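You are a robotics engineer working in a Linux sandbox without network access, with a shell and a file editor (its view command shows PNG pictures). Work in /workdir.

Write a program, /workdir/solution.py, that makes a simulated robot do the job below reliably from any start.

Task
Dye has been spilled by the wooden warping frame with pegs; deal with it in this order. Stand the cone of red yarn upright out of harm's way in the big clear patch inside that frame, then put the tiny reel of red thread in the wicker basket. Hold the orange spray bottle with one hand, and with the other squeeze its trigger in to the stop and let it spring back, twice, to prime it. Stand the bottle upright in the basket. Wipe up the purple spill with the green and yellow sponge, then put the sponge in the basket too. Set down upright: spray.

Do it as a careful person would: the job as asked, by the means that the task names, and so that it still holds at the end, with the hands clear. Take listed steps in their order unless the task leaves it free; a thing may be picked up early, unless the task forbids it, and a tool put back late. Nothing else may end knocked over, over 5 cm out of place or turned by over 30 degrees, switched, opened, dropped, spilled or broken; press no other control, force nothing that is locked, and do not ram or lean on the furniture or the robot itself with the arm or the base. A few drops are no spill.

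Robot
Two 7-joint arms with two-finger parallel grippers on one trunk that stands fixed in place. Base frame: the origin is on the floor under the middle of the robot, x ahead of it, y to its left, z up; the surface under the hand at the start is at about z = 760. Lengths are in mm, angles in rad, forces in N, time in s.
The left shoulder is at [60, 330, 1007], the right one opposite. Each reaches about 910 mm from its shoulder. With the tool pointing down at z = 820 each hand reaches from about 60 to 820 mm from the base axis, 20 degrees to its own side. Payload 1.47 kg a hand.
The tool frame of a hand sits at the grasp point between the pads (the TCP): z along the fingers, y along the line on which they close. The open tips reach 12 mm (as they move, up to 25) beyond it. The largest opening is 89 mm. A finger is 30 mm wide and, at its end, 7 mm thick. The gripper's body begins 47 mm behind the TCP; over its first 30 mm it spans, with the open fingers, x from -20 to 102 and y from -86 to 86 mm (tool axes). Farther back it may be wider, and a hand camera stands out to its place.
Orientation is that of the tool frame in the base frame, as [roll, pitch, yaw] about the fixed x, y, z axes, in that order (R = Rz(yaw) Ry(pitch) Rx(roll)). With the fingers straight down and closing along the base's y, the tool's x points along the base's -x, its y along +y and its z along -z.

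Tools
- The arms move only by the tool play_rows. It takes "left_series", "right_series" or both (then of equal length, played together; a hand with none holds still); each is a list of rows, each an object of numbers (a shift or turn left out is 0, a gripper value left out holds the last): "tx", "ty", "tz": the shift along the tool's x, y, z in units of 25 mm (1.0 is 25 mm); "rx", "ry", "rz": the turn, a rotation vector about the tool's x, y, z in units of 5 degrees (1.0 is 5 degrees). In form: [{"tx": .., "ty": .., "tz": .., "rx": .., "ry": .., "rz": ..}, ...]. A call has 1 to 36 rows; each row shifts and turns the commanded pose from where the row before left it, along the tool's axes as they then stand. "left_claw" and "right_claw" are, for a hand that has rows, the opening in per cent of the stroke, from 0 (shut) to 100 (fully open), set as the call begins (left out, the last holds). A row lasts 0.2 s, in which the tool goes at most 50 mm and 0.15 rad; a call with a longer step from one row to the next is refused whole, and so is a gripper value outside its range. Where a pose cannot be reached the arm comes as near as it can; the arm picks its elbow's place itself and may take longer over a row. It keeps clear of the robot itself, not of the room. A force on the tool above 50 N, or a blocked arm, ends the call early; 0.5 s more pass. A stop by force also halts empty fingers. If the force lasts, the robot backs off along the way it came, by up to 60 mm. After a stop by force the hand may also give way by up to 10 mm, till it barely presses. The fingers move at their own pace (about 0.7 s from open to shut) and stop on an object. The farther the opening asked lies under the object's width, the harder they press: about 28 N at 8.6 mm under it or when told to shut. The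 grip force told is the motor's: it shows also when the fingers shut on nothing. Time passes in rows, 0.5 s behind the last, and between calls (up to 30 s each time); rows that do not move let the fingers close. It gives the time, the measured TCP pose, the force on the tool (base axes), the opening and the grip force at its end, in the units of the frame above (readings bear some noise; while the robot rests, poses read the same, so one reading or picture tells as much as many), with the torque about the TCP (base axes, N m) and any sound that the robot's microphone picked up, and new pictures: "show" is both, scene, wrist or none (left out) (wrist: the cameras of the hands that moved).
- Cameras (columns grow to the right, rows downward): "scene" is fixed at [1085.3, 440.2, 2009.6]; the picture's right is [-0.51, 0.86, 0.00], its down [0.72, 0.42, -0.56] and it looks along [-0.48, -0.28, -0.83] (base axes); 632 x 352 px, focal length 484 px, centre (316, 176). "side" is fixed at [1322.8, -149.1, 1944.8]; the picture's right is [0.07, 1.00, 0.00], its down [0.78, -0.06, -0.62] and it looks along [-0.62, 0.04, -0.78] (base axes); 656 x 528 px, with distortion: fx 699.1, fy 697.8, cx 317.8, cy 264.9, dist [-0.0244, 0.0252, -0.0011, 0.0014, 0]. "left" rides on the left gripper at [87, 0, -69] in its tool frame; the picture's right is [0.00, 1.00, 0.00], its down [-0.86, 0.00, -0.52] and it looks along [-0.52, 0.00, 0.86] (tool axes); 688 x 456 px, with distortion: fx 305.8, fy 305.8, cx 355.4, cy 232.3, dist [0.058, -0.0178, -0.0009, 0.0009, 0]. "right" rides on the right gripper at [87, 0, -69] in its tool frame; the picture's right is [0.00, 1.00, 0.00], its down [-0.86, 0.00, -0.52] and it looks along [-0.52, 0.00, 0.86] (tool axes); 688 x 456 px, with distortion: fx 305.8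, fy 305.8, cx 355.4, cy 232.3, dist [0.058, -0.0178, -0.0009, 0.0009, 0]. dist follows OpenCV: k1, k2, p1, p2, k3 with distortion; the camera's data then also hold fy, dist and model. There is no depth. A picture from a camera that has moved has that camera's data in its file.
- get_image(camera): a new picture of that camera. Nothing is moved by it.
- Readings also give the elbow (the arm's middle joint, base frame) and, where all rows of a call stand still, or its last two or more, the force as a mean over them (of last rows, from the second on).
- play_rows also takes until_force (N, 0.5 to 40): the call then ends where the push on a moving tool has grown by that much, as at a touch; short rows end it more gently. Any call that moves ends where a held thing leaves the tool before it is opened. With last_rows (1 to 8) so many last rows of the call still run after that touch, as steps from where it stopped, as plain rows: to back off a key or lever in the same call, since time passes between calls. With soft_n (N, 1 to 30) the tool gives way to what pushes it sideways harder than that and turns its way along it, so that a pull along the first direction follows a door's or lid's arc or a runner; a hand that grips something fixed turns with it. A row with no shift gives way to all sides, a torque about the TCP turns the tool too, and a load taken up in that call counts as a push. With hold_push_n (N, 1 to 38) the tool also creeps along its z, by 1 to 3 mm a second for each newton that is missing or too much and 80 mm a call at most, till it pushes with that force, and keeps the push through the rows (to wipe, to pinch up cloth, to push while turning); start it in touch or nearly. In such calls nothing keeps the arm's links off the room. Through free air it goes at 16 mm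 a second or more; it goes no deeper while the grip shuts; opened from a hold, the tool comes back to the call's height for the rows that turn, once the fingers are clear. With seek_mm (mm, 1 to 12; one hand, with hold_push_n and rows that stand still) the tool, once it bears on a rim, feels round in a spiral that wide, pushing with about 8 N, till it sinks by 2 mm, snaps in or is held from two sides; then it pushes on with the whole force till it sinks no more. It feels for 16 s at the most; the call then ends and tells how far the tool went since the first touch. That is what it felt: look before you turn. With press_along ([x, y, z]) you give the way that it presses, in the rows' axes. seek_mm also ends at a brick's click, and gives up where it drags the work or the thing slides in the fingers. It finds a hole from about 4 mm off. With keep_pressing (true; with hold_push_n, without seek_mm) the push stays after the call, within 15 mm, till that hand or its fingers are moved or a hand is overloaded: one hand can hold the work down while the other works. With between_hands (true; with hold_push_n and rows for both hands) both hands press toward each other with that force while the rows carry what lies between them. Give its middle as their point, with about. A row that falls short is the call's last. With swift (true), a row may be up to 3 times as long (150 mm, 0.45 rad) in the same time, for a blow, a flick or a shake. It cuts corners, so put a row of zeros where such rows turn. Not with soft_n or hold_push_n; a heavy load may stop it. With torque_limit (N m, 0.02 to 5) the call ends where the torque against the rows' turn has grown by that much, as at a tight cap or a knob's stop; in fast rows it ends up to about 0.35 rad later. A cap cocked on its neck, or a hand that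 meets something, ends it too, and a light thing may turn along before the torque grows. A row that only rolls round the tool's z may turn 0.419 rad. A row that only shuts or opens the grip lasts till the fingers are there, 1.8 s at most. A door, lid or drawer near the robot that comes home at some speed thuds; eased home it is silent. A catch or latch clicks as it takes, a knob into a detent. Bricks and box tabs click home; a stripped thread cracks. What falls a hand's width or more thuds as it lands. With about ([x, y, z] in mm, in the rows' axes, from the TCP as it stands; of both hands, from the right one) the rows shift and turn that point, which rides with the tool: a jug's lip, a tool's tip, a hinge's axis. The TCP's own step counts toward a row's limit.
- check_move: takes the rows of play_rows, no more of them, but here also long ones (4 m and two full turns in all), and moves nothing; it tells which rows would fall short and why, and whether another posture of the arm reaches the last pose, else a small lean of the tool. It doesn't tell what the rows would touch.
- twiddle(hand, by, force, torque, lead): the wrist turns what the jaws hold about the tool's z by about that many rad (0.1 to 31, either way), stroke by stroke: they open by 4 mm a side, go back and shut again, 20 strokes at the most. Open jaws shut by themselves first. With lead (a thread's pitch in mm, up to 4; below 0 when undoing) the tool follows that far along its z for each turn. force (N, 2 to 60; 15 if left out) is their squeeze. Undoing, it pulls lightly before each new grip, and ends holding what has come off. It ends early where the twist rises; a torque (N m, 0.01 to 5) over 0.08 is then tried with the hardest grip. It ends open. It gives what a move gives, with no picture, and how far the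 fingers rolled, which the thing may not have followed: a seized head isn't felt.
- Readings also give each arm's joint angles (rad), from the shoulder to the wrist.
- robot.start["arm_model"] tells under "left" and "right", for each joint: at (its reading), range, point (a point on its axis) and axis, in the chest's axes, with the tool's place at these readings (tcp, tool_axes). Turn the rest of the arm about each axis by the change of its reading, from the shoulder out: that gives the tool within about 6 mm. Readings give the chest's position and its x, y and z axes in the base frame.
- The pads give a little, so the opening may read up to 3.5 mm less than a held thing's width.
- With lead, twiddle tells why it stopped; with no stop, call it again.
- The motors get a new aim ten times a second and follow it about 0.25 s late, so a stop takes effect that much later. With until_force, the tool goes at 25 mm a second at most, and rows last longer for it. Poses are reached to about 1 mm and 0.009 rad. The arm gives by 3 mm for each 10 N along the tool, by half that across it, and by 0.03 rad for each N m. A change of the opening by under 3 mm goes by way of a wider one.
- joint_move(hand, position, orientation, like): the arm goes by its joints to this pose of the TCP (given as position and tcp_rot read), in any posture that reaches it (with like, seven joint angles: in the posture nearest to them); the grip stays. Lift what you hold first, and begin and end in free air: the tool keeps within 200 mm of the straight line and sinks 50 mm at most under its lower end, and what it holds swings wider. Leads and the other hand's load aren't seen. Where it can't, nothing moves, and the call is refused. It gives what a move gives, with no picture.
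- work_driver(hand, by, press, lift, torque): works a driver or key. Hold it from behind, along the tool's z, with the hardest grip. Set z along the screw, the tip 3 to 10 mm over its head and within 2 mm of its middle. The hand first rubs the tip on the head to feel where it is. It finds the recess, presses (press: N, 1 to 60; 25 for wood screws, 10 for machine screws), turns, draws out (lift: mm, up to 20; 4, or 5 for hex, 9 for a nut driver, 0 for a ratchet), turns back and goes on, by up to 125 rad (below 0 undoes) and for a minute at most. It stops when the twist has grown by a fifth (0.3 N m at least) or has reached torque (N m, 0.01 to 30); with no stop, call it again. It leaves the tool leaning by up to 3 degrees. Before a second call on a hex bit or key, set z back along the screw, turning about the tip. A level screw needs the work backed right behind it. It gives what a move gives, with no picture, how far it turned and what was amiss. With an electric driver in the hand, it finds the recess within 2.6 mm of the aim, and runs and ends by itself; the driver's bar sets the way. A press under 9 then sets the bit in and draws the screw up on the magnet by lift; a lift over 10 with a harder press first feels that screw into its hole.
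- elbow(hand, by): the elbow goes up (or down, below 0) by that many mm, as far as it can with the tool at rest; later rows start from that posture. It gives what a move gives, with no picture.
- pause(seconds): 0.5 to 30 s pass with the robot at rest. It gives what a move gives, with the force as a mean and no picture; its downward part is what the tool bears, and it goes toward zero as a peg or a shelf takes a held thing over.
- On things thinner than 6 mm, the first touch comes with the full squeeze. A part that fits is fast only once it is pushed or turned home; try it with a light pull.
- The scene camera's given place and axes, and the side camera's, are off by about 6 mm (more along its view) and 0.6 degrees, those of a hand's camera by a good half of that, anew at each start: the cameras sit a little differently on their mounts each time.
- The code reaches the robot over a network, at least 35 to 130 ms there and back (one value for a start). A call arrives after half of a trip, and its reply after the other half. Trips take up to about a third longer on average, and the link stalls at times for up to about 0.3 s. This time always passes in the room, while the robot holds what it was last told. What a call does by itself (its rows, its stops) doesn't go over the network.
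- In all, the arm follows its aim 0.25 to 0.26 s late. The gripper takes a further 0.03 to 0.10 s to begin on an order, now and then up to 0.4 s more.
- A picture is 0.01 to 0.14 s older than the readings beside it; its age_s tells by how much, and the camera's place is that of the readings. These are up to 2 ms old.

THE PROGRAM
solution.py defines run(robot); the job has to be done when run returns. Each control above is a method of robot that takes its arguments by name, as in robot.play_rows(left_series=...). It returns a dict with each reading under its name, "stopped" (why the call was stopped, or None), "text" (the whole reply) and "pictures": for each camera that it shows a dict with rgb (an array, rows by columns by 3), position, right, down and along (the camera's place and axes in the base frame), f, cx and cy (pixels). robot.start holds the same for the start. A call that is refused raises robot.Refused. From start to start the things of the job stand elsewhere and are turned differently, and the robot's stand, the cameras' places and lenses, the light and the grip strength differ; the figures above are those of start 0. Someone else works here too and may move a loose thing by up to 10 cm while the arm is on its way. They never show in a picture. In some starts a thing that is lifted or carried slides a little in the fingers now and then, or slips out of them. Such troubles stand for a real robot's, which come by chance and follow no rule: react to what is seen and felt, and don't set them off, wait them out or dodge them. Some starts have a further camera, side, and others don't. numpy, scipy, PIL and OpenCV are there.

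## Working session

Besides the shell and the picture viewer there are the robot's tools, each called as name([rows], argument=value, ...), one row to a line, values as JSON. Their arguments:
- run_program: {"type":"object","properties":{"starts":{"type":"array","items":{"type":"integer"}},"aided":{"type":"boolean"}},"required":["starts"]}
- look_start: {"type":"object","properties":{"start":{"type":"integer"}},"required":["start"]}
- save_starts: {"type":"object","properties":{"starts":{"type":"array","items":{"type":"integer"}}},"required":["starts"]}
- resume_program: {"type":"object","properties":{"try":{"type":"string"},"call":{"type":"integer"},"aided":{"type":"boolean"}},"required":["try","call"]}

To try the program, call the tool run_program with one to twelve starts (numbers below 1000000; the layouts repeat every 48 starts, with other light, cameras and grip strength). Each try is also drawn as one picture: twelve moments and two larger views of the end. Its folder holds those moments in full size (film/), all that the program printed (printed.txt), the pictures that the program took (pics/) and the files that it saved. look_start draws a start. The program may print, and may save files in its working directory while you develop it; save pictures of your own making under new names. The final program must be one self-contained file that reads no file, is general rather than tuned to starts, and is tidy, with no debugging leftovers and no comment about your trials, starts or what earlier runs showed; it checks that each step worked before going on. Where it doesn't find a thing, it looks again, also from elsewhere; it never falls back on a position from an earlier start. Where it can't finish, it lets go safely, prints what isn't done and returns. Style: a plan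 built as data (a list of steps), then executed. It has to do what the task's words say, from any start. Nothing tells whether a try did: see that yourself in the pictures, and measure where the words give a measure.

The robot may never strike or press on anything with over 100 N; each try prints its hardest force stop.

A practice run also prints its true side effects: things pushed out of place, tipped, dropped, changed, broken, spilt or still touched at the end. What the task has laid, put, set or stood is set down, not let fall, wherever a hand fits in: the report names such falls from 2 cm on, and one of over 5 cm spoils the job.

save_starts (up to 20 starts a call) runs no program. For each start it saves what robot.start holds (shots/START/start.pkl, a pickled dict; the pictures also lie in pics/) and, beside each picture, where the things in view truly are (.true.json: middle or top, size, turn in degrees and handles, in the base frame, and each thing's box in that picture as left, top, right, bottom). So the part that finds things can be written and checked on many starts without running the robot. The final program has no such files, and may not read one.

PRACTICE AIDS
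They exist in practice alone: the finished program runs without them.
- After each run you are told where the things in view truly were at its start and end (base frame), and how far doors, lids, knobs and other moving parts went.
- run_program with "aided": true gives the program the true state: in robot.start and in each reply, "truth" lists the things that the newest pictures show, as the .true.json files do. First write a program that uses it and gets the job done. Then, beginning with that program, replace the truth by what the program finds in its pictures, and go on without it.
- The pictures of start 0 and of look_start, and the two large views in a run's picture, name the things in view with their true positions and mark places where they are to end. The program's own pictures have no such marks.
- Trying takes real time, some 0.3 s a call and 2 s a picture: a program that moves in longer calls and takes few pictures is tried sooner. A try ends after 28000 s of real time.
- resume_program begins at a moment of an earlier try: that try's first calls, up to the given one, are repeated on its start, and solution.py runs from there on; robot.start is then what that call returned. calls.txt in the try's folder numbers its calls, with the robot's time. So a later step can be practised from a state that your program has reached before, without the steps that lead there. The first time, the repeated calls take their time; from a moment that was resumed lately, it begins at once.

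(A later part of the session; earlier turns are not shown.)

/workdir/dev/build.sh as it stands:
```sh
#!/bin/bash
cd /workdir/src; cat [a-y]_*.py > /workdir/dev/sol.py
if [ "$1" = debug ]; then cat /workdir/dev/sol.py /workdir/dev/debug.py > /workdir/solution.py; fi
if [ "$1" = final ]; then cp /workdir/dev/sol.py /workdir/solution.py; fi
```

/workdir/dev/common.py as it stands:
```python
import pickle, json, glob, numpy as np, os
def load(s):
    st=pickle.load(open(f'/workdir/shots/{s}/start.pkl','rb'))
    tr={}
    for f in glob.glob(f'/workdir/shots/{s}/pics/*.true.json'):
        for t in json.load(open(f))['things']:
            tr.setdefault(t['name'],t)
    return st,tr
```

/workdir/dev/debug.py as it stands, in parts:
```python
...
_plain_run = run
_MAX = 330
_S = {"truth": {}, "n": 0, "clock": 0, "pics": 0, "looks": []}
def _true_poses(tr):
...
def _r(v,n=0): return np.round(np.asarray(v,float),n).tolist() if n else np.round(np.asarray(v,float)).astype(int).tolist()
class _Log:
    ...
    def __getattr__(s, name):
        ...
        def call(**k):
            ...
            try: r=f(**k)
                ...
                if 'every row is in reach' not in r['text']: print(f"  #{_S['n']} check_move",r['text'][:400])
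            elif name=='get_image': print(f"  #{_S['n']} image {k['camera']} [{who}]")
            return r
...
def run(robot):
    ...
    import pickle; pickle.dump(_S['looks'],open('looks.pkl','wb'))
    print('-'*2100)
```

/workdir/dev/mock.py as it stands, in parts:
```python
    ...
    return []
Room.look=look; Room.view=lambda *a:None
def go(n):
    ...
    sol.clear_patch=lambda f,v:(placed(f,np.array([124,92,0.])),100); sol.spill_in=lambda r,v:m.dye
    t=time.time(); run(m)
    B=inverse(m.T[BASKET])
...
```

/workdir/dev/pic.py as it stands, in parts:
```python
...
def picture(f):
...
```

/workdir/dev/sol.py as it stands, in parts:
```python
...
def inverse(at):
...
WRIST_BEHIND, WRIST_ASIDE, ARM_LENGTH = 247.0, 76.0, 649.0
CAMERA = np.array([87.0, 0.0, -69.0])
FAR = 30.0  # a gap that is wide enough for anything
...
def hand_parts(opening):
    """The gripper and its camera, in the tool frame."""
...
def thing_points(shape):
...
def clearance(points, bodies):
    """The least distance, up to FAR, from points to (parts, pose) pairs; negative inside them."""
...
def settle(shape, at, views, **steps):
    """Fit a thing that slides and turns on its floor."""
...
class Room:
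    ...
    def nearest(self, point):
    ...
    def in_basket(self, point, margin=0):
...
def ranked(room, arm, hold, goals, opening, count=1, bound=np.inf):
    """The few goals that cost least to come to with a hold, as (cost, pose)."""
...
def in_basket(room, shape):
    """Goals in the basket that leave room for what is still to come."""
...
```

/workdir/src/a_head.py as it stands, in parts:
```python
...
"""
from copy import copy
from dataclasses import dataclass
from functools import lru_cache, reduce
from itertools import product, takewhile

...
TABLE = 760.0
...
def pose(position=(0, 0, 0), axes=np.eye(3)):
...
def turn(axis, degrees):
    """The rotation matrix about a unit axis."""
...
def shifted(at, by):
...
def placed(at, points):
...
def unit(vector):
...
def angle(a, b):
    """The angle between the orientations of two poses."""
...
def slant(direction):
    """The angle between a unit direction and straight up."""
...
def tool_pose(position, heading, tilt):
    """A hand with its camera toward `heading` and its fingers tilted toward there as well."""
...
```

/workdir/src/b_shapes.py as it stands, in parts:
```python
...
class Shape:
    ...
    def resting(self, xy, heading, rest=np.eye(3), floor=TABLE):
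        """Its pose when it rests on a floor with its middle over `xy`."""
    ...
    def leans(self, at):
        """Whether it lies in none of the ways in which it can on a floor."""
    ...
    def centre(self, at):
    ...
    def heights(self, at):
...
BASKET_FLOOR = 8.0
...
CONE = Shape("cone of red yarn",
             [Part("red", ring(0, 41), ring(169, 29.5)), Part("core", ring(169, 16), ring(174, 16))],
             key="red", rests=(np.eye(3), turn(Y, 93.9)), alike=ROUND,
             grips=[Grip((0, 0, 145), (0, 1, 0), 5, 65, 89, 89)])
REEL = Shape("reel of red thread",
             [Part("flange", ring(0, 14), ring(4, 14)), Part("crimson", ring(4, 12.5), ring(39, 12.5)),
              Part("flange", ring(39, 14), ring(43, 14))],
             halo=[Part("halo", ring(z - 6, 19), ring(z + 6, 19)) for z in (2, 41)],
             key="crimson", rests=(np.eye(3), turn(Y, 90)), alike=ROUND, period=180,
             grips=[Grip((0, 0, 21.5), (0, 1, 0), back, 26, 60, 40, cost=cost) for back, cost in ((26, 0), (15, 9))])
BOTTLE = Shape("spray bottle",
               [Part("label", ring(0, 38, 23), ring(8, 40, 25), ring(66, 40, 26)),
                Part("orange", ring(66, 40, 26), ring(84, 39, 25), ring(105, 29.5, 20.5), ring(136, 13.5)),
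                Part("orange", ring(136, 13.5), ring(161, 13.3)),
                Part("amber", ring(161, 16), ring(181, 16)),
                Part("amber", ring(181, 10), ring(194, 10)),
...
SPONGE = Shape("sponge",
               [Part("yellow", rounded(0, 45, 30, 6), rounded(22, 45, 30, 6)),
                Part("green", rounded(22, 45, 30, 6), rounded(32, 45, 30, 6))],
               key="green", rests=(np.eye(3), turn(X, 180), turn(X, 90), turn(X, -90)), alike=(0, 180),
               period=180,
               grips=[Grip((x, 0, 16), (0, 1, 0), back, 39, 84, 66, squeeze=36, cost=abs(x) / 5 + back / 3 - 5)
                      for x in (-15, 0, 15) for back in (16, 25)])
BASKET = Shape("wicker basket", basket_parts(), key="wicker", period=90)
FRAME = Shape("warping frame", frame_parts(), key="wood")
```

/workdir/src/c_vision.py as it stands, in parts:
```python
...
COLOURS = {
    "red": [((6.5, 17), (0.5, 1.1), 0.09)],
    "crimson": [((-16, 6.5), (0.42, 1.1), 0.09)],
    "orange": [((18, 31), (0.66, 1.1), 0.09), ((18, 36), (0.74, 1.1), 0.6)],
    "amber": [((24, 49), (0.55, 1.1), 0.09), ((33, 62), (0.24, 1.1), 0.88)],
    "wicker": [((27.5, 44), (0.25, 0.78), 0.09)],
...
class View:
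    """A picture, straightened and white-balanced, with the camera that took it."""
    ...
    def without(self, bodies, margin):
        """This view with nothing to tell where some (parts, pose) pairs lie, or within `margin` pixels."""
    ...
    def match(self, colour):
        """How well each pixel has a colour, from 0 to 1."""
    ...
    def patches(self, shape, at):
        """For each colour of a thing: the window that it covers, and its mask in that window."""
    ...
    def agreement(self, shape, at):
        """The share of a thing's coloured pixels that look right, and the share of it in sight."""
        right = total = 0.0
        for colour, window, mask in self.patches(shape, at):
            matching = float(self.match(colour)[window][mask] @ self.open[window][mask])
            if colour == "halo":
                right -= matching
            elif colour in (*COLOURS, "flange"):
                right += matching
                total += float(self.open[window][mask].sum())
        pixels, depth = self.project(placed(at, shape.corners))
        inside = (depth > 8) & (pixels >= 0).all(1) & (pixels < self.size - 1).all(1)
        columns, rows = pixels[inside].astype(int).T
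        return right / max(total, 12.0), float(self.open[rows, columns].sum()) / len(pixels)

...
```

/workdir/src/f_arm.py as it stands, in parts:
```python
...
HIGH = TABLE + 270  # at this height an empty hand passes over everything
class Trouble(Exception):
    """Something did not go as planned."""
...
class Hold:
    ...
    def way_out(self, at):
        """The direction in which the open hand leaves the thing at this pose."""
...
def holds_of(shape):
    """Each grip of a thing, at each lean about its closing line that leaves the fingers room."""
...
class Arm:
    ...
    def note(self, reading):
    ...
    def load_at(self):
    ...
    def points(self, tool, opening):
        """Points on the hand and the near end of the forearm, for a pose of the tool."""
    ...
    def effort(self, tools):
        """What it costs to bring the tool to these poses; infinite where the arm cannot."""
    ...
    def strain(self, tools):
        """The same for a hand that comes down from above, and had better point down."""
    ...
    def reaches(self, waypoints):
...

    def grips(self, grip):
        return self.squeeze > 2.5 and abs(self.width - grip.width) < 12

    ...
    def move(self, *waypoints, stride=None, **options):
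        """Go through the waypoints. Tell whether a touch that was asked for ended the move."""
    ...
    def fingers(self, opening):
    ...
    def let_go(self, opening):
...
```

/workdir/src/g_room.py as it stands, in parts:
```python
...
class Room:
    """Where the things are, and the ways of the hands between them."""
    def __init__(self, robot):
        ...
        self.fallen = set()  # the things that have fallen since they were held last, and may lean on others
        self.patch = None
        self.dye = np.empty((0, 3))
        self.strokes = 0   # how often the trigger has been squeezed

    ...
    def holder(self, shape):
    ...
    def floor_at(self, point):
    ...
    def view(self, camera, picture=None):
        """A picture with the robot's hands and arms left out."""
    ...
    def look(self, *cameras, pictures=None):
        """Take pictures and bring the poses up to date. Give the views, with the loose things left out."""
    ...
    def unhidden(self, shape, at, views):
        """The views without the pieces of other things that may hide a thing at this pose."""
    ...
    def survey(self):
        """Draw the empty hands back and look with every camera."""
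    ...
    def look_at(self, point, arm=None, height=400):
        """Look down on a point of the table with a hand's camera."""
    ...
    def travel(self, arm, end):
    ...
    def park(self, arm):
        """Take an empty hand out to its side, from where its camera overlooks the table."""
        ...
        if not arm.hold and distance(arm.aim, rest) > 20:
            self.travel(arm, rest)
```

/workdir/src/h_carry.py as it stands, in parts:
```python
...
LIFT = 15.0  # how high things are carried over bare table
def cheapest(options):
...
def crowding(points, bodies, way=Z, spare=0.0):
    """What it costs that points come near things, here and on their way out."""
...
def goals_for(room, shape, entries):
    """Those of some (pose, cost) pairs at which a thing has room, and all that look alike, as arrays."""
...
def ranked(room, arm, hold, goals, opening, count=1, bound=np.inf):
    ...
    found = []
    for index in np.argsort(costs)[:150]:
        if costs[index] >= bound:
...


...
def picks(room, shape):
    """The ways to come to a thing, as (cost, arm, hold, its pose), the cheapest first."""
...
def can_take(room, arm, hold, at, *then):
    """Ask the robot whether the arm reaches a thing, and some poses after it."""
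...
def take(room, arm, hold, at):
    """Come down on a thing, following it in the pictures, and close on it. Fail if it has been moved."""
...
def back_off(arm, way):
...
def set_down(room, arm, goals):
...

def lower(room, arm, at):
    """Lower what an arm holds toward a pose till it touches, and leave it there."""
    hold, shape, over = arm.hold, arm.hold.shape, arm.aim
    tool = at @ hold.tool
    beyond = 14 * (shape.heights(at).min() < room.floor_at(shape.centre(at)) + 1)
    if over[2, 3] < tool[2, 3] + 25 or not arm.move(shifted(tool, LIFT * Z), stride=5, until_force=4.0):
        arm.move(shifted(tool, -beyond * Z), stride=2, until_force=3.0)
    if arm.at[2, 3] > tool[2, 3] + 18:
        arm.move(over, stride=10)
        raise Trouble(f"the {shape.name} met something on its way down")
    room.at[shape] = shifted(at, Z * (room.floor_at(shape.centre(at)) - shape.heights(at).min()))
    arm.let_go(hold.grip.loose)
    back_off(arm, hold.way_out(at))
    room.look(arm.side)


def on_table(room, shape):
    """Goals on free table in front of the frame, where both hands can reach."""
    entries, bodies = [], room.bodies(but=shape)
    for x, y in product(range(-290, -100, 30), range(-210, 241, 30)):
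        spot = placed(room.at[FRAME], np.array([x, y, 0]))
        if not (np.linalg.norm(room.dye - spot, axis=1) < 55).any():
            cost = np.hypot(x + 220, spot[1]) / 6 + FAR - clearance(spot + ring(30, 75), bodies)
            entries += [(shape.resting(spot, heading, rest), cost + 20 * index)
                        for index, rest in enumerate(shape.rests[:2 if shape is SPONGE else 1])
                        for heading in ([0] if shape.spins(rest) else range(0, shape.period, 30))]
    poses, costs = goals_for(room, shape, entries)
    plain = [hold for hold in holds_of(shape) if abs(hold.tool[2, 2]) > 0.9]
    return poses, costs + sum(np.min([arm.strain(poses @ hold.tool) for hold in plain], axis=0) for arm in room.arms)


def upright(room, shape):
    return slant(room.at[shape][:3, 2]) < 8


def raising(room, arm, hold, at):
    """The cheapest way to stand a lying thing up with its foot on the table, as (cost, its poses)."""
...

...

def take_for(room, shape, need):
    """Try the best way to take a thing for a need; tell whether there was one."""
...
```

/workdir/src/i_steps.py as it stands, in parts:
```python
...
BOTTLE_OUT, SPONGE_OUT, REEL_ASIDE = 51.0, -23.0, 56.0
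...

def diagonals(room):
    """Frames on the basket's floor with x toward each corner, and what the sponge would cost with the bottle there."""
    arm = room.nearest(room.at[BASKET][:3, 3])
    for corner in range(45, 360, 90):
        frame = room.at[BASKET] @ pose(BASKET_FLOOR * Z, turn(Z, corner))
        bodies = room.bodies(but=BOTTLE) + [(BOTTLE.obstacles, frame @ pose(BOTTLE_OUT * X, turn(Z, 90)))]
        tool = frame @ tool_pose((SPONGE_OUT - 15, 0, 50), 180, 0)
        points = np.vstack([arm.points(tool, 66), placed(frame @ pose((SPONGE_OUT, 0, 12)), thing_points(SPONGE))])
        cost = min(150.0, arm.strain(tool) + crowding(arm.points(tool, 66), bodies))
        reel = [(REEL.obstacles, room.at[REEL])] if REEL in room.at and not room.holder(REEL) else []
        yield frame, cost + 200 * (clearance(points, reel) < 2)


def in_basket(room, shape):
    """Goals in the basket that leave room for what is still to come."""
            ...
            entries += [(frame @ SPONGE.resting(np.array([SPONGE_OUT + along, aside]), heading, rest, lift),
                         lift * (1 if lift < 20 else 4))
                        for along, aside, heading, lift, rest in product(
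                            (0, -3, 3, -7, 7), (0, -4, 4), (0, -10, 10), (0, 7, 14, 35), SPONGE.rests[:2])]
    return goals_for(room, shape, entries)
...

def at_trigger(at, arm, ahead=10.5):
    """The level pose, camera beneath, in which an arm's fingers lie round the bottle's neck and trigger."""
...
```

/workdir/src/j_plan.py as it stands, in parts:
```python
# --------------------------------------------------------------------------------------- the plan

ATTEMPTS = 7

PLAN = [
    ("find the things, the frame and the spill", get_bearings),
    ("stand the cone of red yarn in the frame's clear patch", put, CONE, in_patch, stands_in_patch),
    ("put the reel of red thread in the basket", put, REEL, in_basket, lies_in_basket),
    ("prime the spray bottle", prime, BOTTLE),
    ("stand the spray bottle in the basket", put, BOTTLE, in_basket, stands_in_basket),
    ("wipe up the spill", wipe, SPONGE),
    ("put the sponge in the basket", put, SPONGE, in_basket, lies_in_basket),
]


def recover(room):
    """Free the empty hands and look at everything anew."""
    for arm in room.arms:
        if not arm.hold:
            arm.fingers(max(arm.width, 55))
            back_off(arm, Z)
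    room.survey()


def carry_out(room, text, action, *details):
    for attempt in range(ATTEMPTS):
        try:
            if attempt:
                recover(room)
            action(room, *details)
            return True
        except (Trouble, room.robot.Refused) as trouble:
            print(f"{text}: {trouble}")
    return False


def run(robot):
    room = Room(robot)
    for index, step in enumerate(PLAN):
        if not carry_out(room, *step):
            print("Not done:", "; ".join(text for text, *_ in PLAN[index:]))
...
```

```bash
cd /workdir/src; cp -r ../src ../dev/src_013; python3 - <<'E'
import re
def sub(f,a,b,c=1):
    s=open(f).read(); assert s.count(a)>=1,(f,a); open(f,'w').write(s.replace(a,b) if c==0 else s.replace(a,b,c))
sub('a_head.py','from copy import copy\n','from contextlib import suppress\nfrom copy import copy\n')
sub('a_head.py','from itertools import product, takewhile','from itertools import islice, product, takewhile')
sub('b_shapes.py','back, 39, 84, 66, squeeze=36','back, 39, 84, 74, squeeze=36')
sub('c_vision.py','''        right = total = 0.0
        for colour, window, mask in self.patches(shape, at):
            matching = float(self.match(colour)[window][mask] @ self.open[window][mask])
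            if colour == "halo":
                right -= matching
            elif colour in (*COLOURS, "flange"):
                right += matching
                total += float(self.open[window][mask].sum())
''','''        coloured, white = np.array([0.0, 3.0]), np.zeros(2)  # matching and all pixels
        for colour, window, mask in self.patches(shape, at):
            counts = np.array([self.match(colour)[window][mask] @ self.open[window][mask],
                               self.open[window][mask].sum()])
            if colour == "halo":
                coloured[0] -= counts[0]
            elif colour == "white":
                white += counts / 4
            elif colour in (*COLOURS, "flange"):
                coloured += counts
        right = np.divide(*coloured)
        right = float(np.clip(np.divide(*coloured + white), right, right + 0.3))
''')
sub('c_vision.py','return right / max(total, 12.0), float(','return right, float(')
sub('c_vision.py','''The share of a thing's coloured pixels that look right, and the share of it in sight.''','''The share of a thing's pixels that look right (white counts for less), and the share in sight.''')
sub('f_arm.py','''    def grips(self, grip):''','''    def raise_elbow(self):
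        if self.elbow[2] < self.shoulder[2] + 260:
            self.note(self.robot.elbow(hand=self.side, by=float(self.shoulder[2] + 285 - self.elbow[2])))
            self.aim = self.at

    def grips(self, grip):''')
sub('g_room.py','''            self.travel(arm, rest)
''','''            self.travel(arm, rest)
            arm.raise_elbow()
''')
sub('g_room.py','''        self.patch = None
''','''        self.tried = set()   # the arms and holds with which a thing has been stood up, or not
        self.patch = None
''')
s=open('h_carry.py').read()
a=s.index('def lower('); b=s.index('def on_table(')
s=s[:a]+'''def lower(room, arm, at):
    """Lower what an arm holds toward a pose till it touches, and leave it there."""
    shape, over, tool = arm.hold.shape, arm.aim, at @ arm.hold.tool
    floor = room.floor_at(shape.centre(at))
    if over[2, 3] < tool[2, 3] + 25 or not arm.move(shifted(tool, LIFT * Z), stride=5, until_force=4.0):
        arm.move(shifted(tool, Z * (floor - shape.heights(at).min() - 20)), stride=2, until_force=3.0)
    if arm.at[2, 3] > tool[2, 3] + 18:
        arm.move(over, stride=10)
        raise Trouble(f"the {shape.name} met something on its way down")
    room.at[shape] = shifted(at, Z * (floor - shape.heights(at).min()))
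    leave(room, arm)
    room.look(arm.side)


def leave(room, arm):
    """Open the fingers as far as there is room and draw back. A sponge that clings to them is gripped anew."""
    shape, grip, down = arm.hold.shape, arm.hold.grip, arm.aim
    way, bodies = arm.hold.way_out(room.at[shape]), room.bodies()
    opening = max(opening for opening in (grip.loose, (grip.loose + grip.opening) // 2, grip.opening)
                  if opening == grip.loose or crowding(arm.points(down, opening), bodies, way) < 45)
    arm.let_go(opening)
    for _ in range(3 * (shape is SPONGE)):
        arm.move(shifted(down, 55 * Z), stride=8)
        views = room.unhidden(shape, room.at[shape], [room.view(arm.side)])
        if max((0, 12, 32, 44), key=lambda rise: settle(shape, shifted(room.at[shape], rise * Z), views)[1]) < 30:
            break
        arm.move(shifted(down, -8 * Z), stride=5, until_force=8.0)
        arm.fingers(grip.width + 6)
        arm.fingers(opening)
    back_off(arm, way)


'''+s[b:]
a=s.index('    poses, costs = goals_for(room, shape, entries)\n    plain'); b=s.index('def upright(')
s=s[:a]+'''    if not shape.leans(room.at[shape]) and (shape in (REEL, SPONGE) or upright(room, shape)):
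        entries.append((room.at[shape], 400 if room.holder(shape) else np.inf))
    poses, costs = goals_for(room, shape, entries)
    plain = [hold for hold in holds_of(shape) if abs(hold.tool[2, 2]) > 0.9]
    reach = [np.min([arm.strain(poses @ hold.tool) for hold in plain], axis=0) for arm in room.arms]
    return poses, costs + np.minimum(sum(reach), 200)


'''+s[b:]
a=s.index('def raising('); b=s.index('def take_for(')
s=s[:a]+'''def raisings(room, arm, hold, at):
    """The ways to stand a lying thing up with its foot on the table, as (cost, its poses), the easiest first."""
    shape, bodies = hold.shape, room.bodies(but=hold.shape)
    hinge, shares = unit(np.cross(at[:3, 2], Z)), np.linspace(0, 1, 13)
    options = []
    for yaw, x, y in product(range(-120, 121, 30), (0, -50, 50, 100), (0, -60, 60)):
        poses = [pose(at[:3, 3] + share * np.array([x, y, 0]),
                      turn(Z, share * yaw) @ turn(hinge, share * slant(at[:3, 2])) @ at[:3, :3]) for share in shares]
        poses = np.array([shifted(at, Z * (TABLE + 2 - shape.heights(at).min())) for at in poses])
        tool = poses[-1] @ hold.tool
        wrist = placed(tool, -WRIST_BEHIND * Z)
        cost = (arm.effort(poses @ hold.tool).max() + slant(-tool[:3, 2]) + abs(yaw) / 10 + np.hypot(x, y) / 8
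                + max(330 - np.hypot(*wrist[:2]), 0) / 4 + max(room.at[FRAME][0, 3] - 280 - poses[-1, 0, 3], 0))
        options.append((cost, poses))
    for cost, poses in takewhile(lambda option: option[0] < np.inf, cheapest(options)):
        hand = [arm.points(at @ hold.tool, hold.grip.loose) for at in poses[1:]]
        gap = min(clearance(np.vstack(hand + [hand[-1] + 60 * hold.way_out(poses[-1])]), bodies),
                  *[clearance(placed(at, thing_points(shape)), bodies) + 100 * (1 - share) ** 4
                    for at, share in zip(poses, shares)])
        if gap > 8:
            yield cost + (FAR - gap) ** 2 / 8, poses


def stand_up(room, shape):
    """Try the best way to stand up a thing that lies on the table; tell whether there was one."""
    if upright(room, shape) or shape.leans(room.at[shape]) or shape not in (CONE, BOTTLE):
        return False
    ways = [(cost + later + 60 * ((arm, hold) in room.tried), arm, hold, at, poses)
            for cost, arm, hold, at in picks(room, shape)[:20]
            for later, poses in islice(raisings(room, arm, hold, at), 3)]
    for _, arm, hold, at, poses in cheapest(ways):
        if can_take(room, arm, hold, at, *poses[1:] @ hold.tool):
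            take(room, arm, hold, at)
            if arm.hold:
                room.tried.add((arm, hold))
                tip_up(room, arm)
            return True
    return False


def tip_up(room, arm):
    """Stand up the lying thing that an arm has gripped. Where the arm cannot, it lays it down again."""
    hold, lying = arm.hold, arm.load_at()
    options = cheapest(islice(raisings(room, arm, hold, lying), 20))
    poses = next((poses for _, poses in options if arm.reaches(poses[1:] @ hold.tool)), lying[None])
    tools = poses @ hold.tool
    try:
        arm.move(*tools, stride=10)
    except Trouble:
        if not arm.hold:
            raise
        arm.move(*tools[np.argmin([angle(tool, arm.at) for tool in tools])::-1], stride=10)
        poses = [lying]
    lower(room, arm, poses[-1])


'''+s[b:]
open('h_carry.py','w').write(s)
sub('i_steps.py','arm.points(tool, 66)','arm.points(tool, 74)',0)
sub('i_steps.py','''def at_trigger(''','''def confirm(room, *placings):
    """Look everything over, and put back what is out of place. The reel may lie hidden in the basket."""
    room.survey()
    seen = room.seen
    room.look_at(room.at[BASKET][:3, 3], height=350)
    for shape, goals, is_there in placings:
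        if not (is_there(room, shape) and (shape in seen | room.seen or shape is REEL)):
            put(room, shape, goals, is_there)


def at_trigger(''')
open('j_plan.py','w').write('''# --------------------------------------------------------------------------------------- the plan

ATTEMPTS = 7

CONE_IN_PATCH = (CONE, in_patch, stands_in_patch)
REEL_IN_BASKET = (REEL, in_basket, lies_in_basket)
BOTTLE_IN_BASKET = (BOTTLE, in_basket, stands_in_basket)
SPONGE_IN_BASKET = (SPONGE, in_basket, lies_in_basket)

PLAN = [
    ("find the things, the frame and the spill", get_bearings),
    ("stand the cone of red yarn in the frame's clear patch", put, *CONE_IN_PATCH),
    ("put the reel of red thread in the basket", put, *REEL_IN_BASKET),
    ("prime the spray bottle", prime, BOTTLE),
    ("stand the spray bottle in the basket", put, *BOTTLE_IN_BASKET),
    ("wipe up the spill", wipe, SPONGE),
    ("put the sponge in the basket", put, *SPONGE_IN_BASKET),
    ("see that all is still in place", confirm, CONE_IN_PATCH, REEL_IN_BASKET, BOTTLE_IN_BASKET, SPONGE_IN_BASKET),
]


def recover(room):
    """Free the empty hands and look at everything anew."""
    for arm in room.arms:
        if not arm.hold and arm.at[2, 3] < HIGH:
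            arm.fingers(max(arm.width, 55))
            back_off(arm, Z)
    room.survey()


def carry_out(room, text, action, *details):
    for attempt in range(ATTEMPTS):
        try:
            if attempt:
                recover(room)
            action(room, *details)
            return True
        except (Trouble, room.robot.Refused) as trouble:
            print(f"{text}: {trouble}")
    return False


def withdraw(room):
    """Set down whatever is still held, on free table or else right where it is, and take the hands away."""
    for arm in room.arms:
        with suppress(Trouble, room.robot.Refused):
            if arm.hold:
                set_down(room, arm, on_table)
        with suppress(Trouble, room.robot.Refused):
            if arm.hold:
                shape = arm.hold.shape
                arm.move(shifted(arm.aim, Z * (TABLE - 20 - shape.heights(arm.load_at()).min())),
                         stride=4, until_force=3.0)
                room.at[shape] = arm.load_at()
                leave(room, arm)
            room.park(arm)


def run(robot):
    room = Room(robot)
    done = len(list(takewhile(lambda step: carry_out(room, *step), PLAN)))
    withdraw(room)
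    print("Not done: " + "; ".join(text for text, *_ in PLAN[done:]) if PLAN[done:] else "The job is done.")
''')
E
cd ../dev; ./build.sh; sed -i 's/^Room.look=look; Room.view=lambda \*a:None/Room.look=look; Room.view=lambda *a:None; Room.unhidden=lambda *a:[]/' mock.py
cat > q4.py <<'E'
from pic import *
fs=sorted(glob.glob('/workdir/runs/018_start7/pics/*_right.png'))
log=[l.split() for l in open('/workdir/runs/018_start7/printed.txt')]
print(len(fs))
i=1
fs=fs[-(1+len(log)+sum('regrip' in l for l in log)):]
for l in log:
    f=fs[i]; i+=1+('regrip' in l)
    p=picture(f); a=np.array([p['right'],p['down'],p['along']]).T@np.array([[0,1,0],[-.857,0,-.515],[-.515,0,.857]]); tool=pose(np.array(p['position'])-a@CAMERA,a)
    v=View(p,True).without([(hand_parts(int(l[1])),tool)],9)
    c=(tool@pose((-int(l[3]),0,0)))[:3,3]; at=SPONGE.resting(c,np.degrees(np.arctan2(a[1,0],a[0,0])))
    s=[settle(SPONGE,shifted(at,r*Z),[v])[1] for r in (0,12,22,34)]
    print(int(np.argmax(s)),'H' if 'regrip' in l else '-',round(max(s[2:])/max(s[:2]),2),end=' | ')
E
python3 q4.py
```

```text
51
0 - 0.66 | 0 - 0.69 | 3 H 1.35 | 0 - 0.69 | 3 H 1.35 | 0 - 0.66 | 0 - 0.7 | 0 - 0.68 | 3 H 1.36 | 0 - 0.66 | 3 H 1.34 | 0 - 0.7 | 2 H 1.08 | 0 - 0.72 | 3 H 1.34 | 0 - 0.7 | 3 H 1.33 | 0 - 0.69 | 0 - 0.69 | 2 H 1.12 | 3 H 1.36 | 0 - 0.68 | 3 H 1.34 | 0 - 0.72 | 0 - 0.71 | 0 - 0.72 | 3 H 1.36 | 0 - 0.66 | 3 H 1.33 | 0 - 0.7 | 0 - 0.71 | 0 - 0.68 | 3 H 1.36 | 0 - 0.72 | 3 H 1.36 | 0 - 0.68 | 
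```

```bash
cd /workdir/dev; (python3 mock.py 0 24 > m0.txt 2>&1 &) ; python3 mock.py 24 48 > m1.txt 2>&1; sleep 15; cat m0.txt m1.txt | grep -v "job is done" | sed -e 's/takes //g; s/\.0//g; s/calls/c/; s/rows.*pics [0-9]*//' | cut -c1-200
```

```text
0 10s c 135  l cone(40,0,5), r reel(20,0,26), r spra(10,0,7), l spra(10,0,7), r spon(10,0,16), l spon(0,0,25) [[40, 40, 8], [36, -36, 8], [-21, 21, 8]]
1 7s c 135  l cone(40,0,5), l reel(20,0,26), r spra(0,0,7), l spra(10,0,7), r spon(30,15,25), l spon(0,0,25) [[-40, -40, 8], [-36, 36, 8], [21, -21, 8]]
2 9s c 137  l cone(40,0,5), r reel(30,0,26), r spra(20,0,7), l spra(20,0,7), r spon(10,0,16), l spon(10,15,25) [[-40, 40, 8], [36, 36, 8], [-16, -21, 8]]
3 8s c 119  l cone(40,0,5), l reel(20,0,26), r spra(10,0,7), l spra(10,0,7), r spon(0,0,25) [[40, -40, 8], [-36, -36, 8], [21, 21, 8]]
put the sponge in the basket: the sponge could not be taken
put the sponge in the basket: the sponge could not be taken
put the sponge in the basket: the sponge could not be taken
put the sponge in the basket: the sponge could not be taken
put the sponge in the basket: the sponge could not be taken
put the sponge in the basket: the sponge could not be taken
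put the sponge in the basket: the sponge could not be taken
Not done: put the sponge in the basket; see that all is still in place
4 127s c 827  l cone(30,0,5), l reel(20,0,26), r spra(10,0,7), l spra(10,0,7), r spon(0,0,16), r spon(0,0,16), r spon(0,0,16), r spon(0,0,16), r spon(0,0,16), r spon(0,0,16), r spon(0,0,16), r spon(0,
5 9s c 131  l cone(20,0,5), l reel(20,0,26), l spra(15,0,17), l spra(10,0,7), r spon(0,0,16), l spon(0,0,25) [[-40, -40, 8], [-36, 36, 8], [21, -21, 8]]
6 6s c 119  r cone(30,0,5), l reel(30,0,26), r spra(10,0,7), l spra(20,0,7), r spon(0,0,25) [[-40, -40, 8], [-36, 36, 8], [21, -21, 8]]
7 8s c 136  l cone(40,0,5), r reel(30,0,26), r spra(10,0,7), l spra(20,0,7), r spon(0,0,16), l spon(0,0,25) [[-40, 40, 8], [-36, -36, 8], [21, 21, 8]]
8 6s c 119  l cone(40,0,5), r reel(30,0,26), r spra(10,0,7), l spra(10,0,7), r spon(0,0,25), !!right twist 80 stretch 647 at [ 394.  223. 1066.] [[-40, 40, 8], [36, 36, 8], [-21, -21, 8]]
24 7s c 118  l cone(40,0,5), l reel(20,0,26), r spra(10,0,7), l spra(10,0,7), l spon(10,15,25) [[40, 40, 8], [-36, 36, 8], [16, -21, 8]]
25 6s c 116  r cone(40,0,5), r reel(20,0,26), r spra(10,0,7), l spra(20,0,7), r spon(0,0,25) [[40, -40, 8], [36, 36, 8], [-21, -21, 8]]
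26 8s c 118  l cone(20,0,5), l reel(20,0,26), r spra(0,0,7), l spra(0,0,7), l spon(0,0,25) [[-40, -40, 8], [36, -36, 8], [-21, 21, 8]]
27 7s c 117  l cone(40,0,5), r reel(20,0,26), r spra(0,0,7), l spra(10,0,7), r spon(0,0,25) [[-40, 40, 8], [36, 36, 8], [-21, -21, 8]]
28 9s c 137  l cone(40,0,5), r reel(40,0,26), r spra(10,0,7), l spra(20,0,7), r spon(10,0,16), l spon(0,0,25) [[-40, 40, 8], [36, 36, 8], [-21, -21, 8]]
29 8s c 136  r cone(40,0,5), l reel(20,0,26), r spra(10,0,7), l spra(10,0,7), r spon(0,0,16), l spon(10,15,25) [[40, -40, 8], [-36, -36, 8], [16, 21, 8]]
30 7s c 116  r cone(40,0,5), r reel(20,0,26), r spra(0,0,7), l spra(10,0,7), r spon(0,0,25) [[-40, -40, 8], [-36, 36, 8], [21, -21, 8]]
31 6s c 101  l cone(30,0,5), l reel(20,0,26), l spra(30,0,7), l spon(0,0,25) [[-40, 40, 8], [-36, -36, 8], [21, 21, 8]]
32 9s c 136  l cone(40,0,5), l reel(20,0,26), r spra(0,0,7), l spra(20,0,7), r spon(10,0,16), l spon(10,15,25) [[-40, -40, 8], [-36, 36, 8], [21, -16, 8]]
33 7s c 117  l cone(30,0,5), r reel(20,0,26), r spra(0,0,7), l spra(10,0,7), r spon(0,0,25), !!right twist 109 stretch 646 at [ 339.  251. 1066.] [[-40, 40, 8], [36, 36, 8], [-21, -21, 8]]
34 6s c 118  l cone(40,0,5), r reel(40,0,26), r spra(20,0,7), l spra(20,0,7), r spon(0,0,25), !!right twist 109 stretch 645 at [ 361.  240. 1066.] [[40, -40, 8], [-36, -36, 8], [21, 21, 8]]
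35 7s c 117  l cone(40,0,5), r reel(20,0,26), r spra(0,0,7), l spra(10,0,7), r spon(0,0,25) [[-40, -40, 8], [-36, 36, 8], [21, -21, 8]]
36 8s c 120  l cone(40,0,5), l reel(20,0,26), l spra(30,0,7), r spon(10,0,16), l spon(0,0,25) [[40, 40, 8], [-36, 36, 8], [21, -21, 8]]
37 10s c 135  l cone(30,0,5), l reel(20,0,26), r spra(10,0,7), l spra(10,0,7), r spon(10,0,16), l spon(0,-15,25) [[40, -40, 8], [-36, -36, 8], [16, 16, 8]]
38 7s c 118  l cone(20,0,5), r reel(10,0,26), l reel(20,0,26), l spra(10,0,7), l spon(0,0,25) [[-40, 40, 8], [-36, -36, 8], [21, 21, 8]]
39 7s c 117  l cone(30,0,5), r reel(20,0,26), r spra(10,0,7), l spra(10,0,7), r spon(0,0,25) [[40, 40, 8], [36, -36, 8], [-21, 21, 8]]
40 7s c 119  l cone(40,0,5), r reel(20,0,26), r spra(10,0,7), l spra(10,0,7), r spon(0,0,25) [[-47, 33, 8], [-36, -36, 8], [21, 21, 8]]
41 8s c 135  l cone(40,0,5), l reel(20,0,26), r spra(10,0,7), l spra(20,0,7), r spon(10,0,16), l spon(20,15,25) [[-40, -40, 8], [-36, 36, 8], [18, -18, 8]]
42 5s c 117  l cone(40,0,5), l reel(20,0,26), r spra(0,0,7), l spra(10,0,7), r spon(0,0,25) [[40, 40, 8], [-36, 36, 8], [21, -21, 8]]
43 7s c 117  l cone(30,0,5), r reel(20,0,26), r spra(0,0,7), l spra(10,0,7), r spon(0,0,25) [[40, 40, 8], [36, -36, 8], [-21, 21, 8]]
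44 7s c 117  l cone(40,0,5), r reel(20,0,26), r spra(10,0,7), l spra(10,0,7), r spon(0,0,25) [[40, 40, 8], [36, -36, 8], [-21, 21, 8]]
45 8s c 136  l cone(40,0,5), l reel(20,0,26), r spra(0,0,7), l spra(10,0,7), r spon(10,0,16), l spon(0,0,25) [[-40, 40, 8], [-36, -36, 8], [21, 21, 8]]
46 7s c 120  l cone(20,0,5), l reel(30,0,26), l spra(10,0,7), r spon(0,0,16), l spon(0,0,25) [[-40, -40, 8], [-36, 36, 8], [21, -21, 8]]
47 9s c 136  l cone(40,0,5), l reel(20,0,26), r spra(0,0,7), l spra(20,0,7), r spon(10,0,16), l spon(20,15,25) [[40, -40, 8], [-36, -36, 8], [18, 18, 8]]
```

```bash
cd /workdir/dev; cat m0.txt | grep -v "job is done" | sed -e 's/takes //g; s/\.0//g; s/calls/c/; s/rows.*pics [0-9]*//' | cut -c1-170 | tail -16; cat > q5.py <<'E'
import mock, sol, sys
from sol import *
n=int(sys.argv[1])
P=sol.PLAN[:]; sol.PLAN[:]=P[:6]; sol.withdraw=lambda r:None
R=[]; init=Room.__init__
def ini(s,r): init(s,r); R.append(s)
Room.__init__=ini
mock.go(n); room=R[0]
for s,a in room.at.items(): print(s.name,s.centre(a).round(), (inverse(room.at[BASKET])@a)[:3,3].round(), round(np.degrees(np.arctan2(a[1,0],a[0,0]))))
goals=in_basket(room,SPONGE); print(len(goals[0]))
for arm in room.arms:
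    res=[]
    for hold in holds_of(SPONGE):
        if hold.tool[2,2]<-0.6:
            r=ranked(room,arm,hold,goals,74)
            st=(goals[1]+arm.strain(goals[0]@hold.tool)).min()
            res.append((r[0][0] if r else 999, round(st,0), hold.grip.point[0],hold.grip.back,round(np.degrees(np.arcsin(hold.tool[0,2]))), r and round(r[0][1][2,3]-768)))
    print(arm.side,[tuple(round(x) if isinstance(x,float) and x<1e9 else x for x in r) for r in sorted(res,key=lambda r:r[:2])[:8]])
E
python3 q5.py 4
```

```text
put the sponge in the basket: the sponge could not be taken
put the sponge in the basket: the sponge could not be taken
put the sponge in the basket: the sponge could not be taken
put the sponge in the basket: the sponge could not be taken
Not done: put the sponge in the basket; see that all is still in place
4 127s c 827  l cone(30,0,5), l reel(20,0,26), r spra(10,0,7), l spra(10,0,7), r spon(0,0,16), r spon(0,0,16), r spon(0,0,16), r spon(0,0,16), r spon(0,0,16), r spon(0,0,
5 9s c 131  l cone(20,0,5), l reel(20,0,26), l spra(15,0,17), l spra(10,0,7), r spon(0,0,16), l spon(0,0,25) [[-40, -40, 8], [-36, 36, 8], [21, -21, 8]]
6 6s c 119  r cone(30,0,5), l reel(30,0,26), r spra(10,0,7), l spra(20,0,7), r spon(0,0,25) [[-40, -40, 8], [-36, 36, 8], [21, -21, 8]]
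7 8s c 136  l cone(40,0,5), r reel(30,0,26), r spra(10,0,7), l spra(20,0,7), r spon(0,0,16), l spon(0,0,25) [[-40, 40, 8], [-36, -36, 8], [21, 21, 8]]
8 6s c 119  l cone(40,0,5), r reel(30,0,26), r spra(10,0,7), l spra(10,0,7), r spon(0,0,25), !!right twist 80 stretch 647 at [ 394.  223. 1066.] [[-40, 40, 8], [36, 36, 8
9 8s c 135  l cone(40,0,5), l reel(20,0,26), r spra(10,0,7), l spra(10,0,7), r spon(10,0,16), l spon(0,0,25) [[40, 40, 7], [36, -36, 7], [-21, 21, 8]]
10 7s c 118  l cone(30,0,5), r reel(30,0,26), r spra(0,0,7), l spra(10,0,7), r spon(0,0,25) [[35, -35, 8], [-36, -36, 8], [21, 21, 8]]
11 7s c 119  l cone(40,0,5), l reel(20,0,26), r spra(10,0,7), l spra(20,0,7), r spon(0,0,25) [[40, -40, 8], [36, 36, 8], [-21, -21, 8]]
12 6s c 118  l cone(30,0,5), l reel(20,0,26), r spra(0,0,7), l spra(10,0,7), l spon(10,15,25) [[-40, -40, 8], [36, -36, 8], [-16, 21, 8]]
13 7s c 117  l cone(40,0,5), r reel(20,0,26), r spra(0,0,7), l spra(10,0,7), r spon(0,0,25) [[-40, 40, 8], [36, 36, 8], [-21, -21, 8]]
14 7s c 119  l cone(30,0,5), l reel(20,0,26), r spra(10,0,7), l spra(20,0,7), r spon(0,0,25) [[-40, 40, 8], [-36, -36, 8], [21, 21, 8]]
The job is done.
4 7s calls 104 rows 898 pics 33 l takes cone(30,0,5), l takes reel(20,0,26), r takes spra(10,0,7), l takes spra(10,0,7), r takes spon(0,0,16) [[40.0, 40.0, 8.0], [-36.0, 36.0, 8.0], [167.0, 316.0, 169.0]]
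cone of red yarn [750.  92. 847.] [-177.  361.   -0.] -75
spray bottle [440. 257. 881.] [-36.  36.   8.] -98
wicker basket [391. 274. 805.] [0. 0. 0.] -143
sponge [303. -66. 776.] [275. 219.  -0.] 93
reel of red thread [383. 219. 790.] [40. 40.  8.] 172
warping frame [848.   0. 841.] [-23. 360.  -0.] 0
568
left [(999, 25, -15, 16, 10, []), (999, 25, -15, 25, 10, []), (999, 26, 0, 25, 10, []), (999, 27, 0, 16, 10, []), (999, 29, -15, 16, 0, []), (999, 29, -15, 25, 0, []), (999, 29, 15, 25, 10, []), (999, 30, -15, 16, 20, [])]
right [(999, 34, 15, 25, -20, []), (999, 34, 15, 25, -30, []), (999, 37, 15, 16, -30, []), (999, 39, 15, 25, -40, []), (999, 43, 15, 16, -40, []), (999, 46, 15, 25, -50, []), (999, 48, 15, 16, -50, []), (999, np.float64(inf), -15, 16, 0, [])]
```

```bash
cd /workdir/src; pkill -f mock.py; cat > ../dev/ed.py <<'E'
def sub(f,a,b,c=1):
    f='/workdir/src/'+f; s=open(f).read(); assert s.count(a)>=1,(f,a); open(f,'w').write(s.replace(a,b) if c==0 else s.replace(a,b,c))
def between(f,a,b,new):
    f='/workdir/src/'+f; s=open(f).read(); i=s.index(a); j=s.index(b,i+1) if b else len(s); open(f,'w').write(s[:i]+new+s[j:])
E
cd ../dev; python3 - <<'E'
from ed import *
between('h_carry.py','def lower(','def leave(','''def lower(room, arm, at):
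    """Lower what an arm holds toward a pose till it touches, or till the fingers could not open, and leave it."""
    shape, over, tool = arm.hold.shape, arm.aim, at @ arm.hold.tool
    height = shape.heights(at).min() - room.floor_at(shape.centre(at))
    hand, bodies = arm.points(tool, arm.hold.grip.loose), room.bodies()
    depth = next((depth for depth in np.arange(0, height - 8, 2) if clearance(hand - depth * Z, bodies) < 0),
                 height + 20)
    if over[2, 3] < tool[2, 3] + 25 or not arm.move(shifted(tool, LIFT * Z), stride=5, until_force=4.0):
        arm.move(shifted(tool, -depth * Z), stride=2, until_force=3.0)
    if arm.at[2, 3] > tool[2, 3] + 18:
        arm.move(over, stride=10)
        raise Trouble(f"the {shape.name} met something on its way down")
    room.at[shape] = shifted(at, -height * Z)
    leave(room, arm)
    room.look(arm.side)


''')
sub('h_carry.py','np.argsort(costs)[:150]','np.argsort(costs)[:400]')
between('i_steps.py','def diagonals(','def in_basket(','''def diagonals(room):
    """Frames on the basket's floor with x toward each corner, and what the sponge would cost with the bottle there."""
    arm = room.nearest(room.at[BASKET][:3, 3])
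    reel = [(REEL.obstacles, room.at[REEL])] if REEL in room.at and not room.holder(REEL) else []
    for corner in range(45, 360, 90):
        frame = room.at[BASKET] @ pose(BASKET_FLOOR * Z, turn(Z, corner))
        tool = frame @ tool_pose((SPONGE_OUT - 7, 0, 50), 180, 0)
        cost = 2 * arm.strain(tool) + crowding(arm.points(tool, 74), [(FRAME.obstacles, room.at[FRAME])])
        sponge = placed(frame @ pose((SPONGE_OUT, 0, 12)), thing_points(SPONGE))
        yield frame, min(cost, 300.0) + 200 * (clearance(np.vstack([arm.points(tool, 74), sponge]), reel) < 0)


''')
sub('i_steps.py','lift * (1 if lift < 20 else 4))','(lift - 7) * (1 if lift < 20 else 4))')
sub('i_steps.py','(0, 7, 14, 35)','(7, 14, 25, 40)')
sub('i_steps.py','(0, -3, 3, -7, 7), (0, -4, 4), (0, -10, 10)','(0, -3, 3, -7, 7), (0, -5, 5), (0, -12, 12)')
E
./build.sh; sed -i 's/^    t=time.time(); run(m)/    sol.ATTEMPTS=2; t=time.time(); run(m)/' mock.py; (python3 mock.py 0 24 > m0.txt 2>&1 &) ; python3 mock.py 24 48 > m1.txt 2>&1; sleep 25; cat > msum.sh <<'E'
cat m0.txt m1.txt | grep -v "job is done" | sed -E 's/takes //g; s/\.0//g; s/calls [0-9]+ rows [0-9]+ pics [0-9]+//; s/\[\[.*\], \[(.*)\]\]/[\1]/; s/,0,(5|26|7)\)/)/g; s/, / /g; s/ at \[[^]]*\]//g' | cut -c1-150
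E
bash msum.sh
```

```text
0 8s  l cone(40) l reel(30) r spra(10) l spra(10) l spon(10,0,25) [18 18 8]
1 7s  l cone(40) l reel(20) r spra(0) l spra(10) r spon(30,15,25) l spon(0,0,25) [21 -21 8]
2 9s  l cone(40) r reel(30) r spra(20) l spra(10) r spon(10,0,16) l spon(0,0,25) [21 21 8]
3 9s  l cone(40) l reel(20) r spra(10) l spra(10) r spon(0,0,16) l spon(0,-15,25) [-16 16 8]
4 7s  l cone(30) l reel(20) r spra(10) l spra(10) l spon(0,0,25) [-21 21 8]
5 7s  l cone(20) l reel(20) l spra(15,0,17) l spra(10) l spon(0,0,25) [-21 -21 8]
6 7s  r cone(30) l reel(30) r spra(10) l spra(20) r spon(0,0,25) [-21 21 8]
7 8s  l cone(40) r reel(30) r spra(10) l spra(20) r spon(0,0,16) l spon(0,0,25) [21 21 8]
8 8s  l cone(40) r reel(30) r spra(10) l spra(10) r spon(0,0,16) l spon(10,15,25) [20 13 8]
9 8s  l cone(40) l reel(20) r spra(10) l spra(10) r spon(10,0,16) l spon(0,0,25) [21 21 7]
10 7s  l cone(30) r reel(30) r spra(0) l spra(0) l spon(10,0,25) [-20 -13 8]
11 9s  l cone(40) l reel(20) r spra(10) l spra(10) r spon(10,0,16) l spon(0,-15,25) [16 16 8]
12 7s  l cone(30) l reel(20) r spra(0) l spra(10) l spon(10,0,25) [-18 18 8]
13 8s  l cone(40) r reel(20) r spra(0) l spra(10) r spon(0,0,25) [21 21 8]
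14 8s  l cone(30) l reel(20) r spra(10) l spra(10) l spon(10,0,25) [-18 -18 8]
15 7s  l cone(40) l reel(20) r spra(20) l spra(10) l spon(10,0,25) [18 -18 8]
16 6s  l cone(30) l reel(30) l spra(30) l spon(0,0,25) [21 21 8]
17 9s  l cone(40) l reel(20) r spra(10) l spra(20) r spon(10,0,16) l spon(0,0,25) [21 21 8]
18 8s  l cone(30) l reel(20) r spra(0) l spra(10) l spon(0,0,25) [21 21 8]
19 7s  l cone(40) l reel(40) l spra(30) r spon(10,0,16) l spon(0,0,25) [21 -21 8]
20 8s  r cone(40) l reel(20) r spra(0) l spra(10) r spon(0,0,25) [-21 -21 8]
21 7s  l cone(20) l reel(20) r spra(10) l spra(10) l spon(0,0,25) [-21 -21 8]
22 8s  r cone(30) r reel(30) r spra(10) l spra(10) r spon(0,0,25) [21 -21 8]
23 7s  l cone(20) l reel(20) r spra(0) l spra(10) l spon(0,0,25) [-21 21 8]
24 8s  l cone(40) l reel(20) r spra(10) l spra(10) l spon(10,0,25) [18 -18 8]
25 6s  r cone(40) r reel(20) r spra(10) l spra(20) r spon(0,0,25) [-21 -21 8]
26 8s  l cone(20) l reel(20) r spra(0) l spra(0) l spon(0,0,25) [-21 -21 8]
27 8s  l cone(40) r reel(20) r spra(0) l spra(10) r spon(0,0,25) [21 21 8]
28 8s  l cone(40) r reel(40) r spra(10) l spra(20) r spon(10,0,16) l spon(0,0,25) [21 21 8]
29 6s  r cone(40) l reel(20) r spra(10) l spra(10) r spon(0,0,25) [21 -21 8]
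30 7s  r cone(40) r reel(20) r spra(0) l spra(10) r spon(0,0,25) [-21 21 8]
31 7s  l cone(30) l reel(20) l spra(30) r spon(0,0,25) [21 -21 8]
32 7s  l cone(40) l reel(20) r spra(0) l spra(20) r spon(0,0,25) [-21 21 8]
33 7s  l cone(30) r reel(20) r spra(0) l spra(10) r spon(0,0,25) [21 21 8]
34 6s  l cone(40) r reel(40) r spra(20) l spra(10) r spon(0,0,25) [-21 -21 8]
35 7s  l cone(40) r reel(20) r spra(0) l spra(10) r spon(0,0,25) [-21 21 8]
36 7s  l cone(40) l reel(20) l spra(30) r spon(10,0,16) l spon(0,0,25) [-21 21 8]
37 8s  l cone(30) l reel(20) r spra(10) l spra(0) r spon(0,0,25) [-21 -21 8]
38 8s  l cone(20) r reel(10) l reel(20) l spra(0) l spon(0,0,25) [-21 21 8]
39 8s  l cone(30) r reel(20) r spra(10) l spra(10) r spon(0,0,25) [21 -21 8]
40 9s  l cone(40) r reel(30) r spra(10) l spra(10) r spon(10,0,16) l spon(0,0,25) [-21 -21 8]
41 7s  l cone(40) l reel(20) r spra(10) l spra(10) l spon(10,0,25) [-18 18 8]
42 7s  l cone(40) l reel(20) r spra(0) l spra(10) r spon(0,0,25) [-21 21 8]
43 9s  l cone(30) r reel(20) r spra(0) l spra(10) l spon(0,0,25) [21 -21 8]
44 9s  l cone(40) r reel(20) r spra(10) l spra(10) r spon(0,0,25) [21 -21 8]
45 7s  l cone(40) l reel(20) r spra(0) l spra(10) l spon(10,0,25) [-18 -18 8]
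46 6s  l cone(20) l reel(30) l spra(10) l spon(0,0,25) [-21 -21 8]
47 7s  l cone(40) l reel(20) r spra(0) l spra(20) r spon(0,0,25) [-21 -21 8]
```

```bash
cd /workdir/dev; python3 - <<'E'
s=open('debug.py').read()
s=s.replace("_MAX = 330\n","""_MAX = 400
import builtins as _b
_notes=[]
def print(*a,**k):
    t=' '.join(map(str,a))
    if not t.startswith((' ','==','-')): _notes.append(f"#{_S['n']} {t.split(': ',1)[-1][:110]}")
    elif 'check_move' in t[:22]: _notes.append(f"#{_S['n']} cm")
    _b.print(*a,**k)
""")
s=s.replace("    print('-'*2100)","    _b.print('-'*2100); _b.print(' | '.join(_notes)[:900])")
s=s.replace("            elif name=='get_image'","            elif name=='elbow': print(f\"  #{_S['n']} elbow {k} -> {_r(r[k['hand']+'_elbow'])}\",r['stopped'] or '')\n            elif name=='get_image'")
open('debug.py','w').write(s)
E
./build.sh debug
```

```text
(no output)
```

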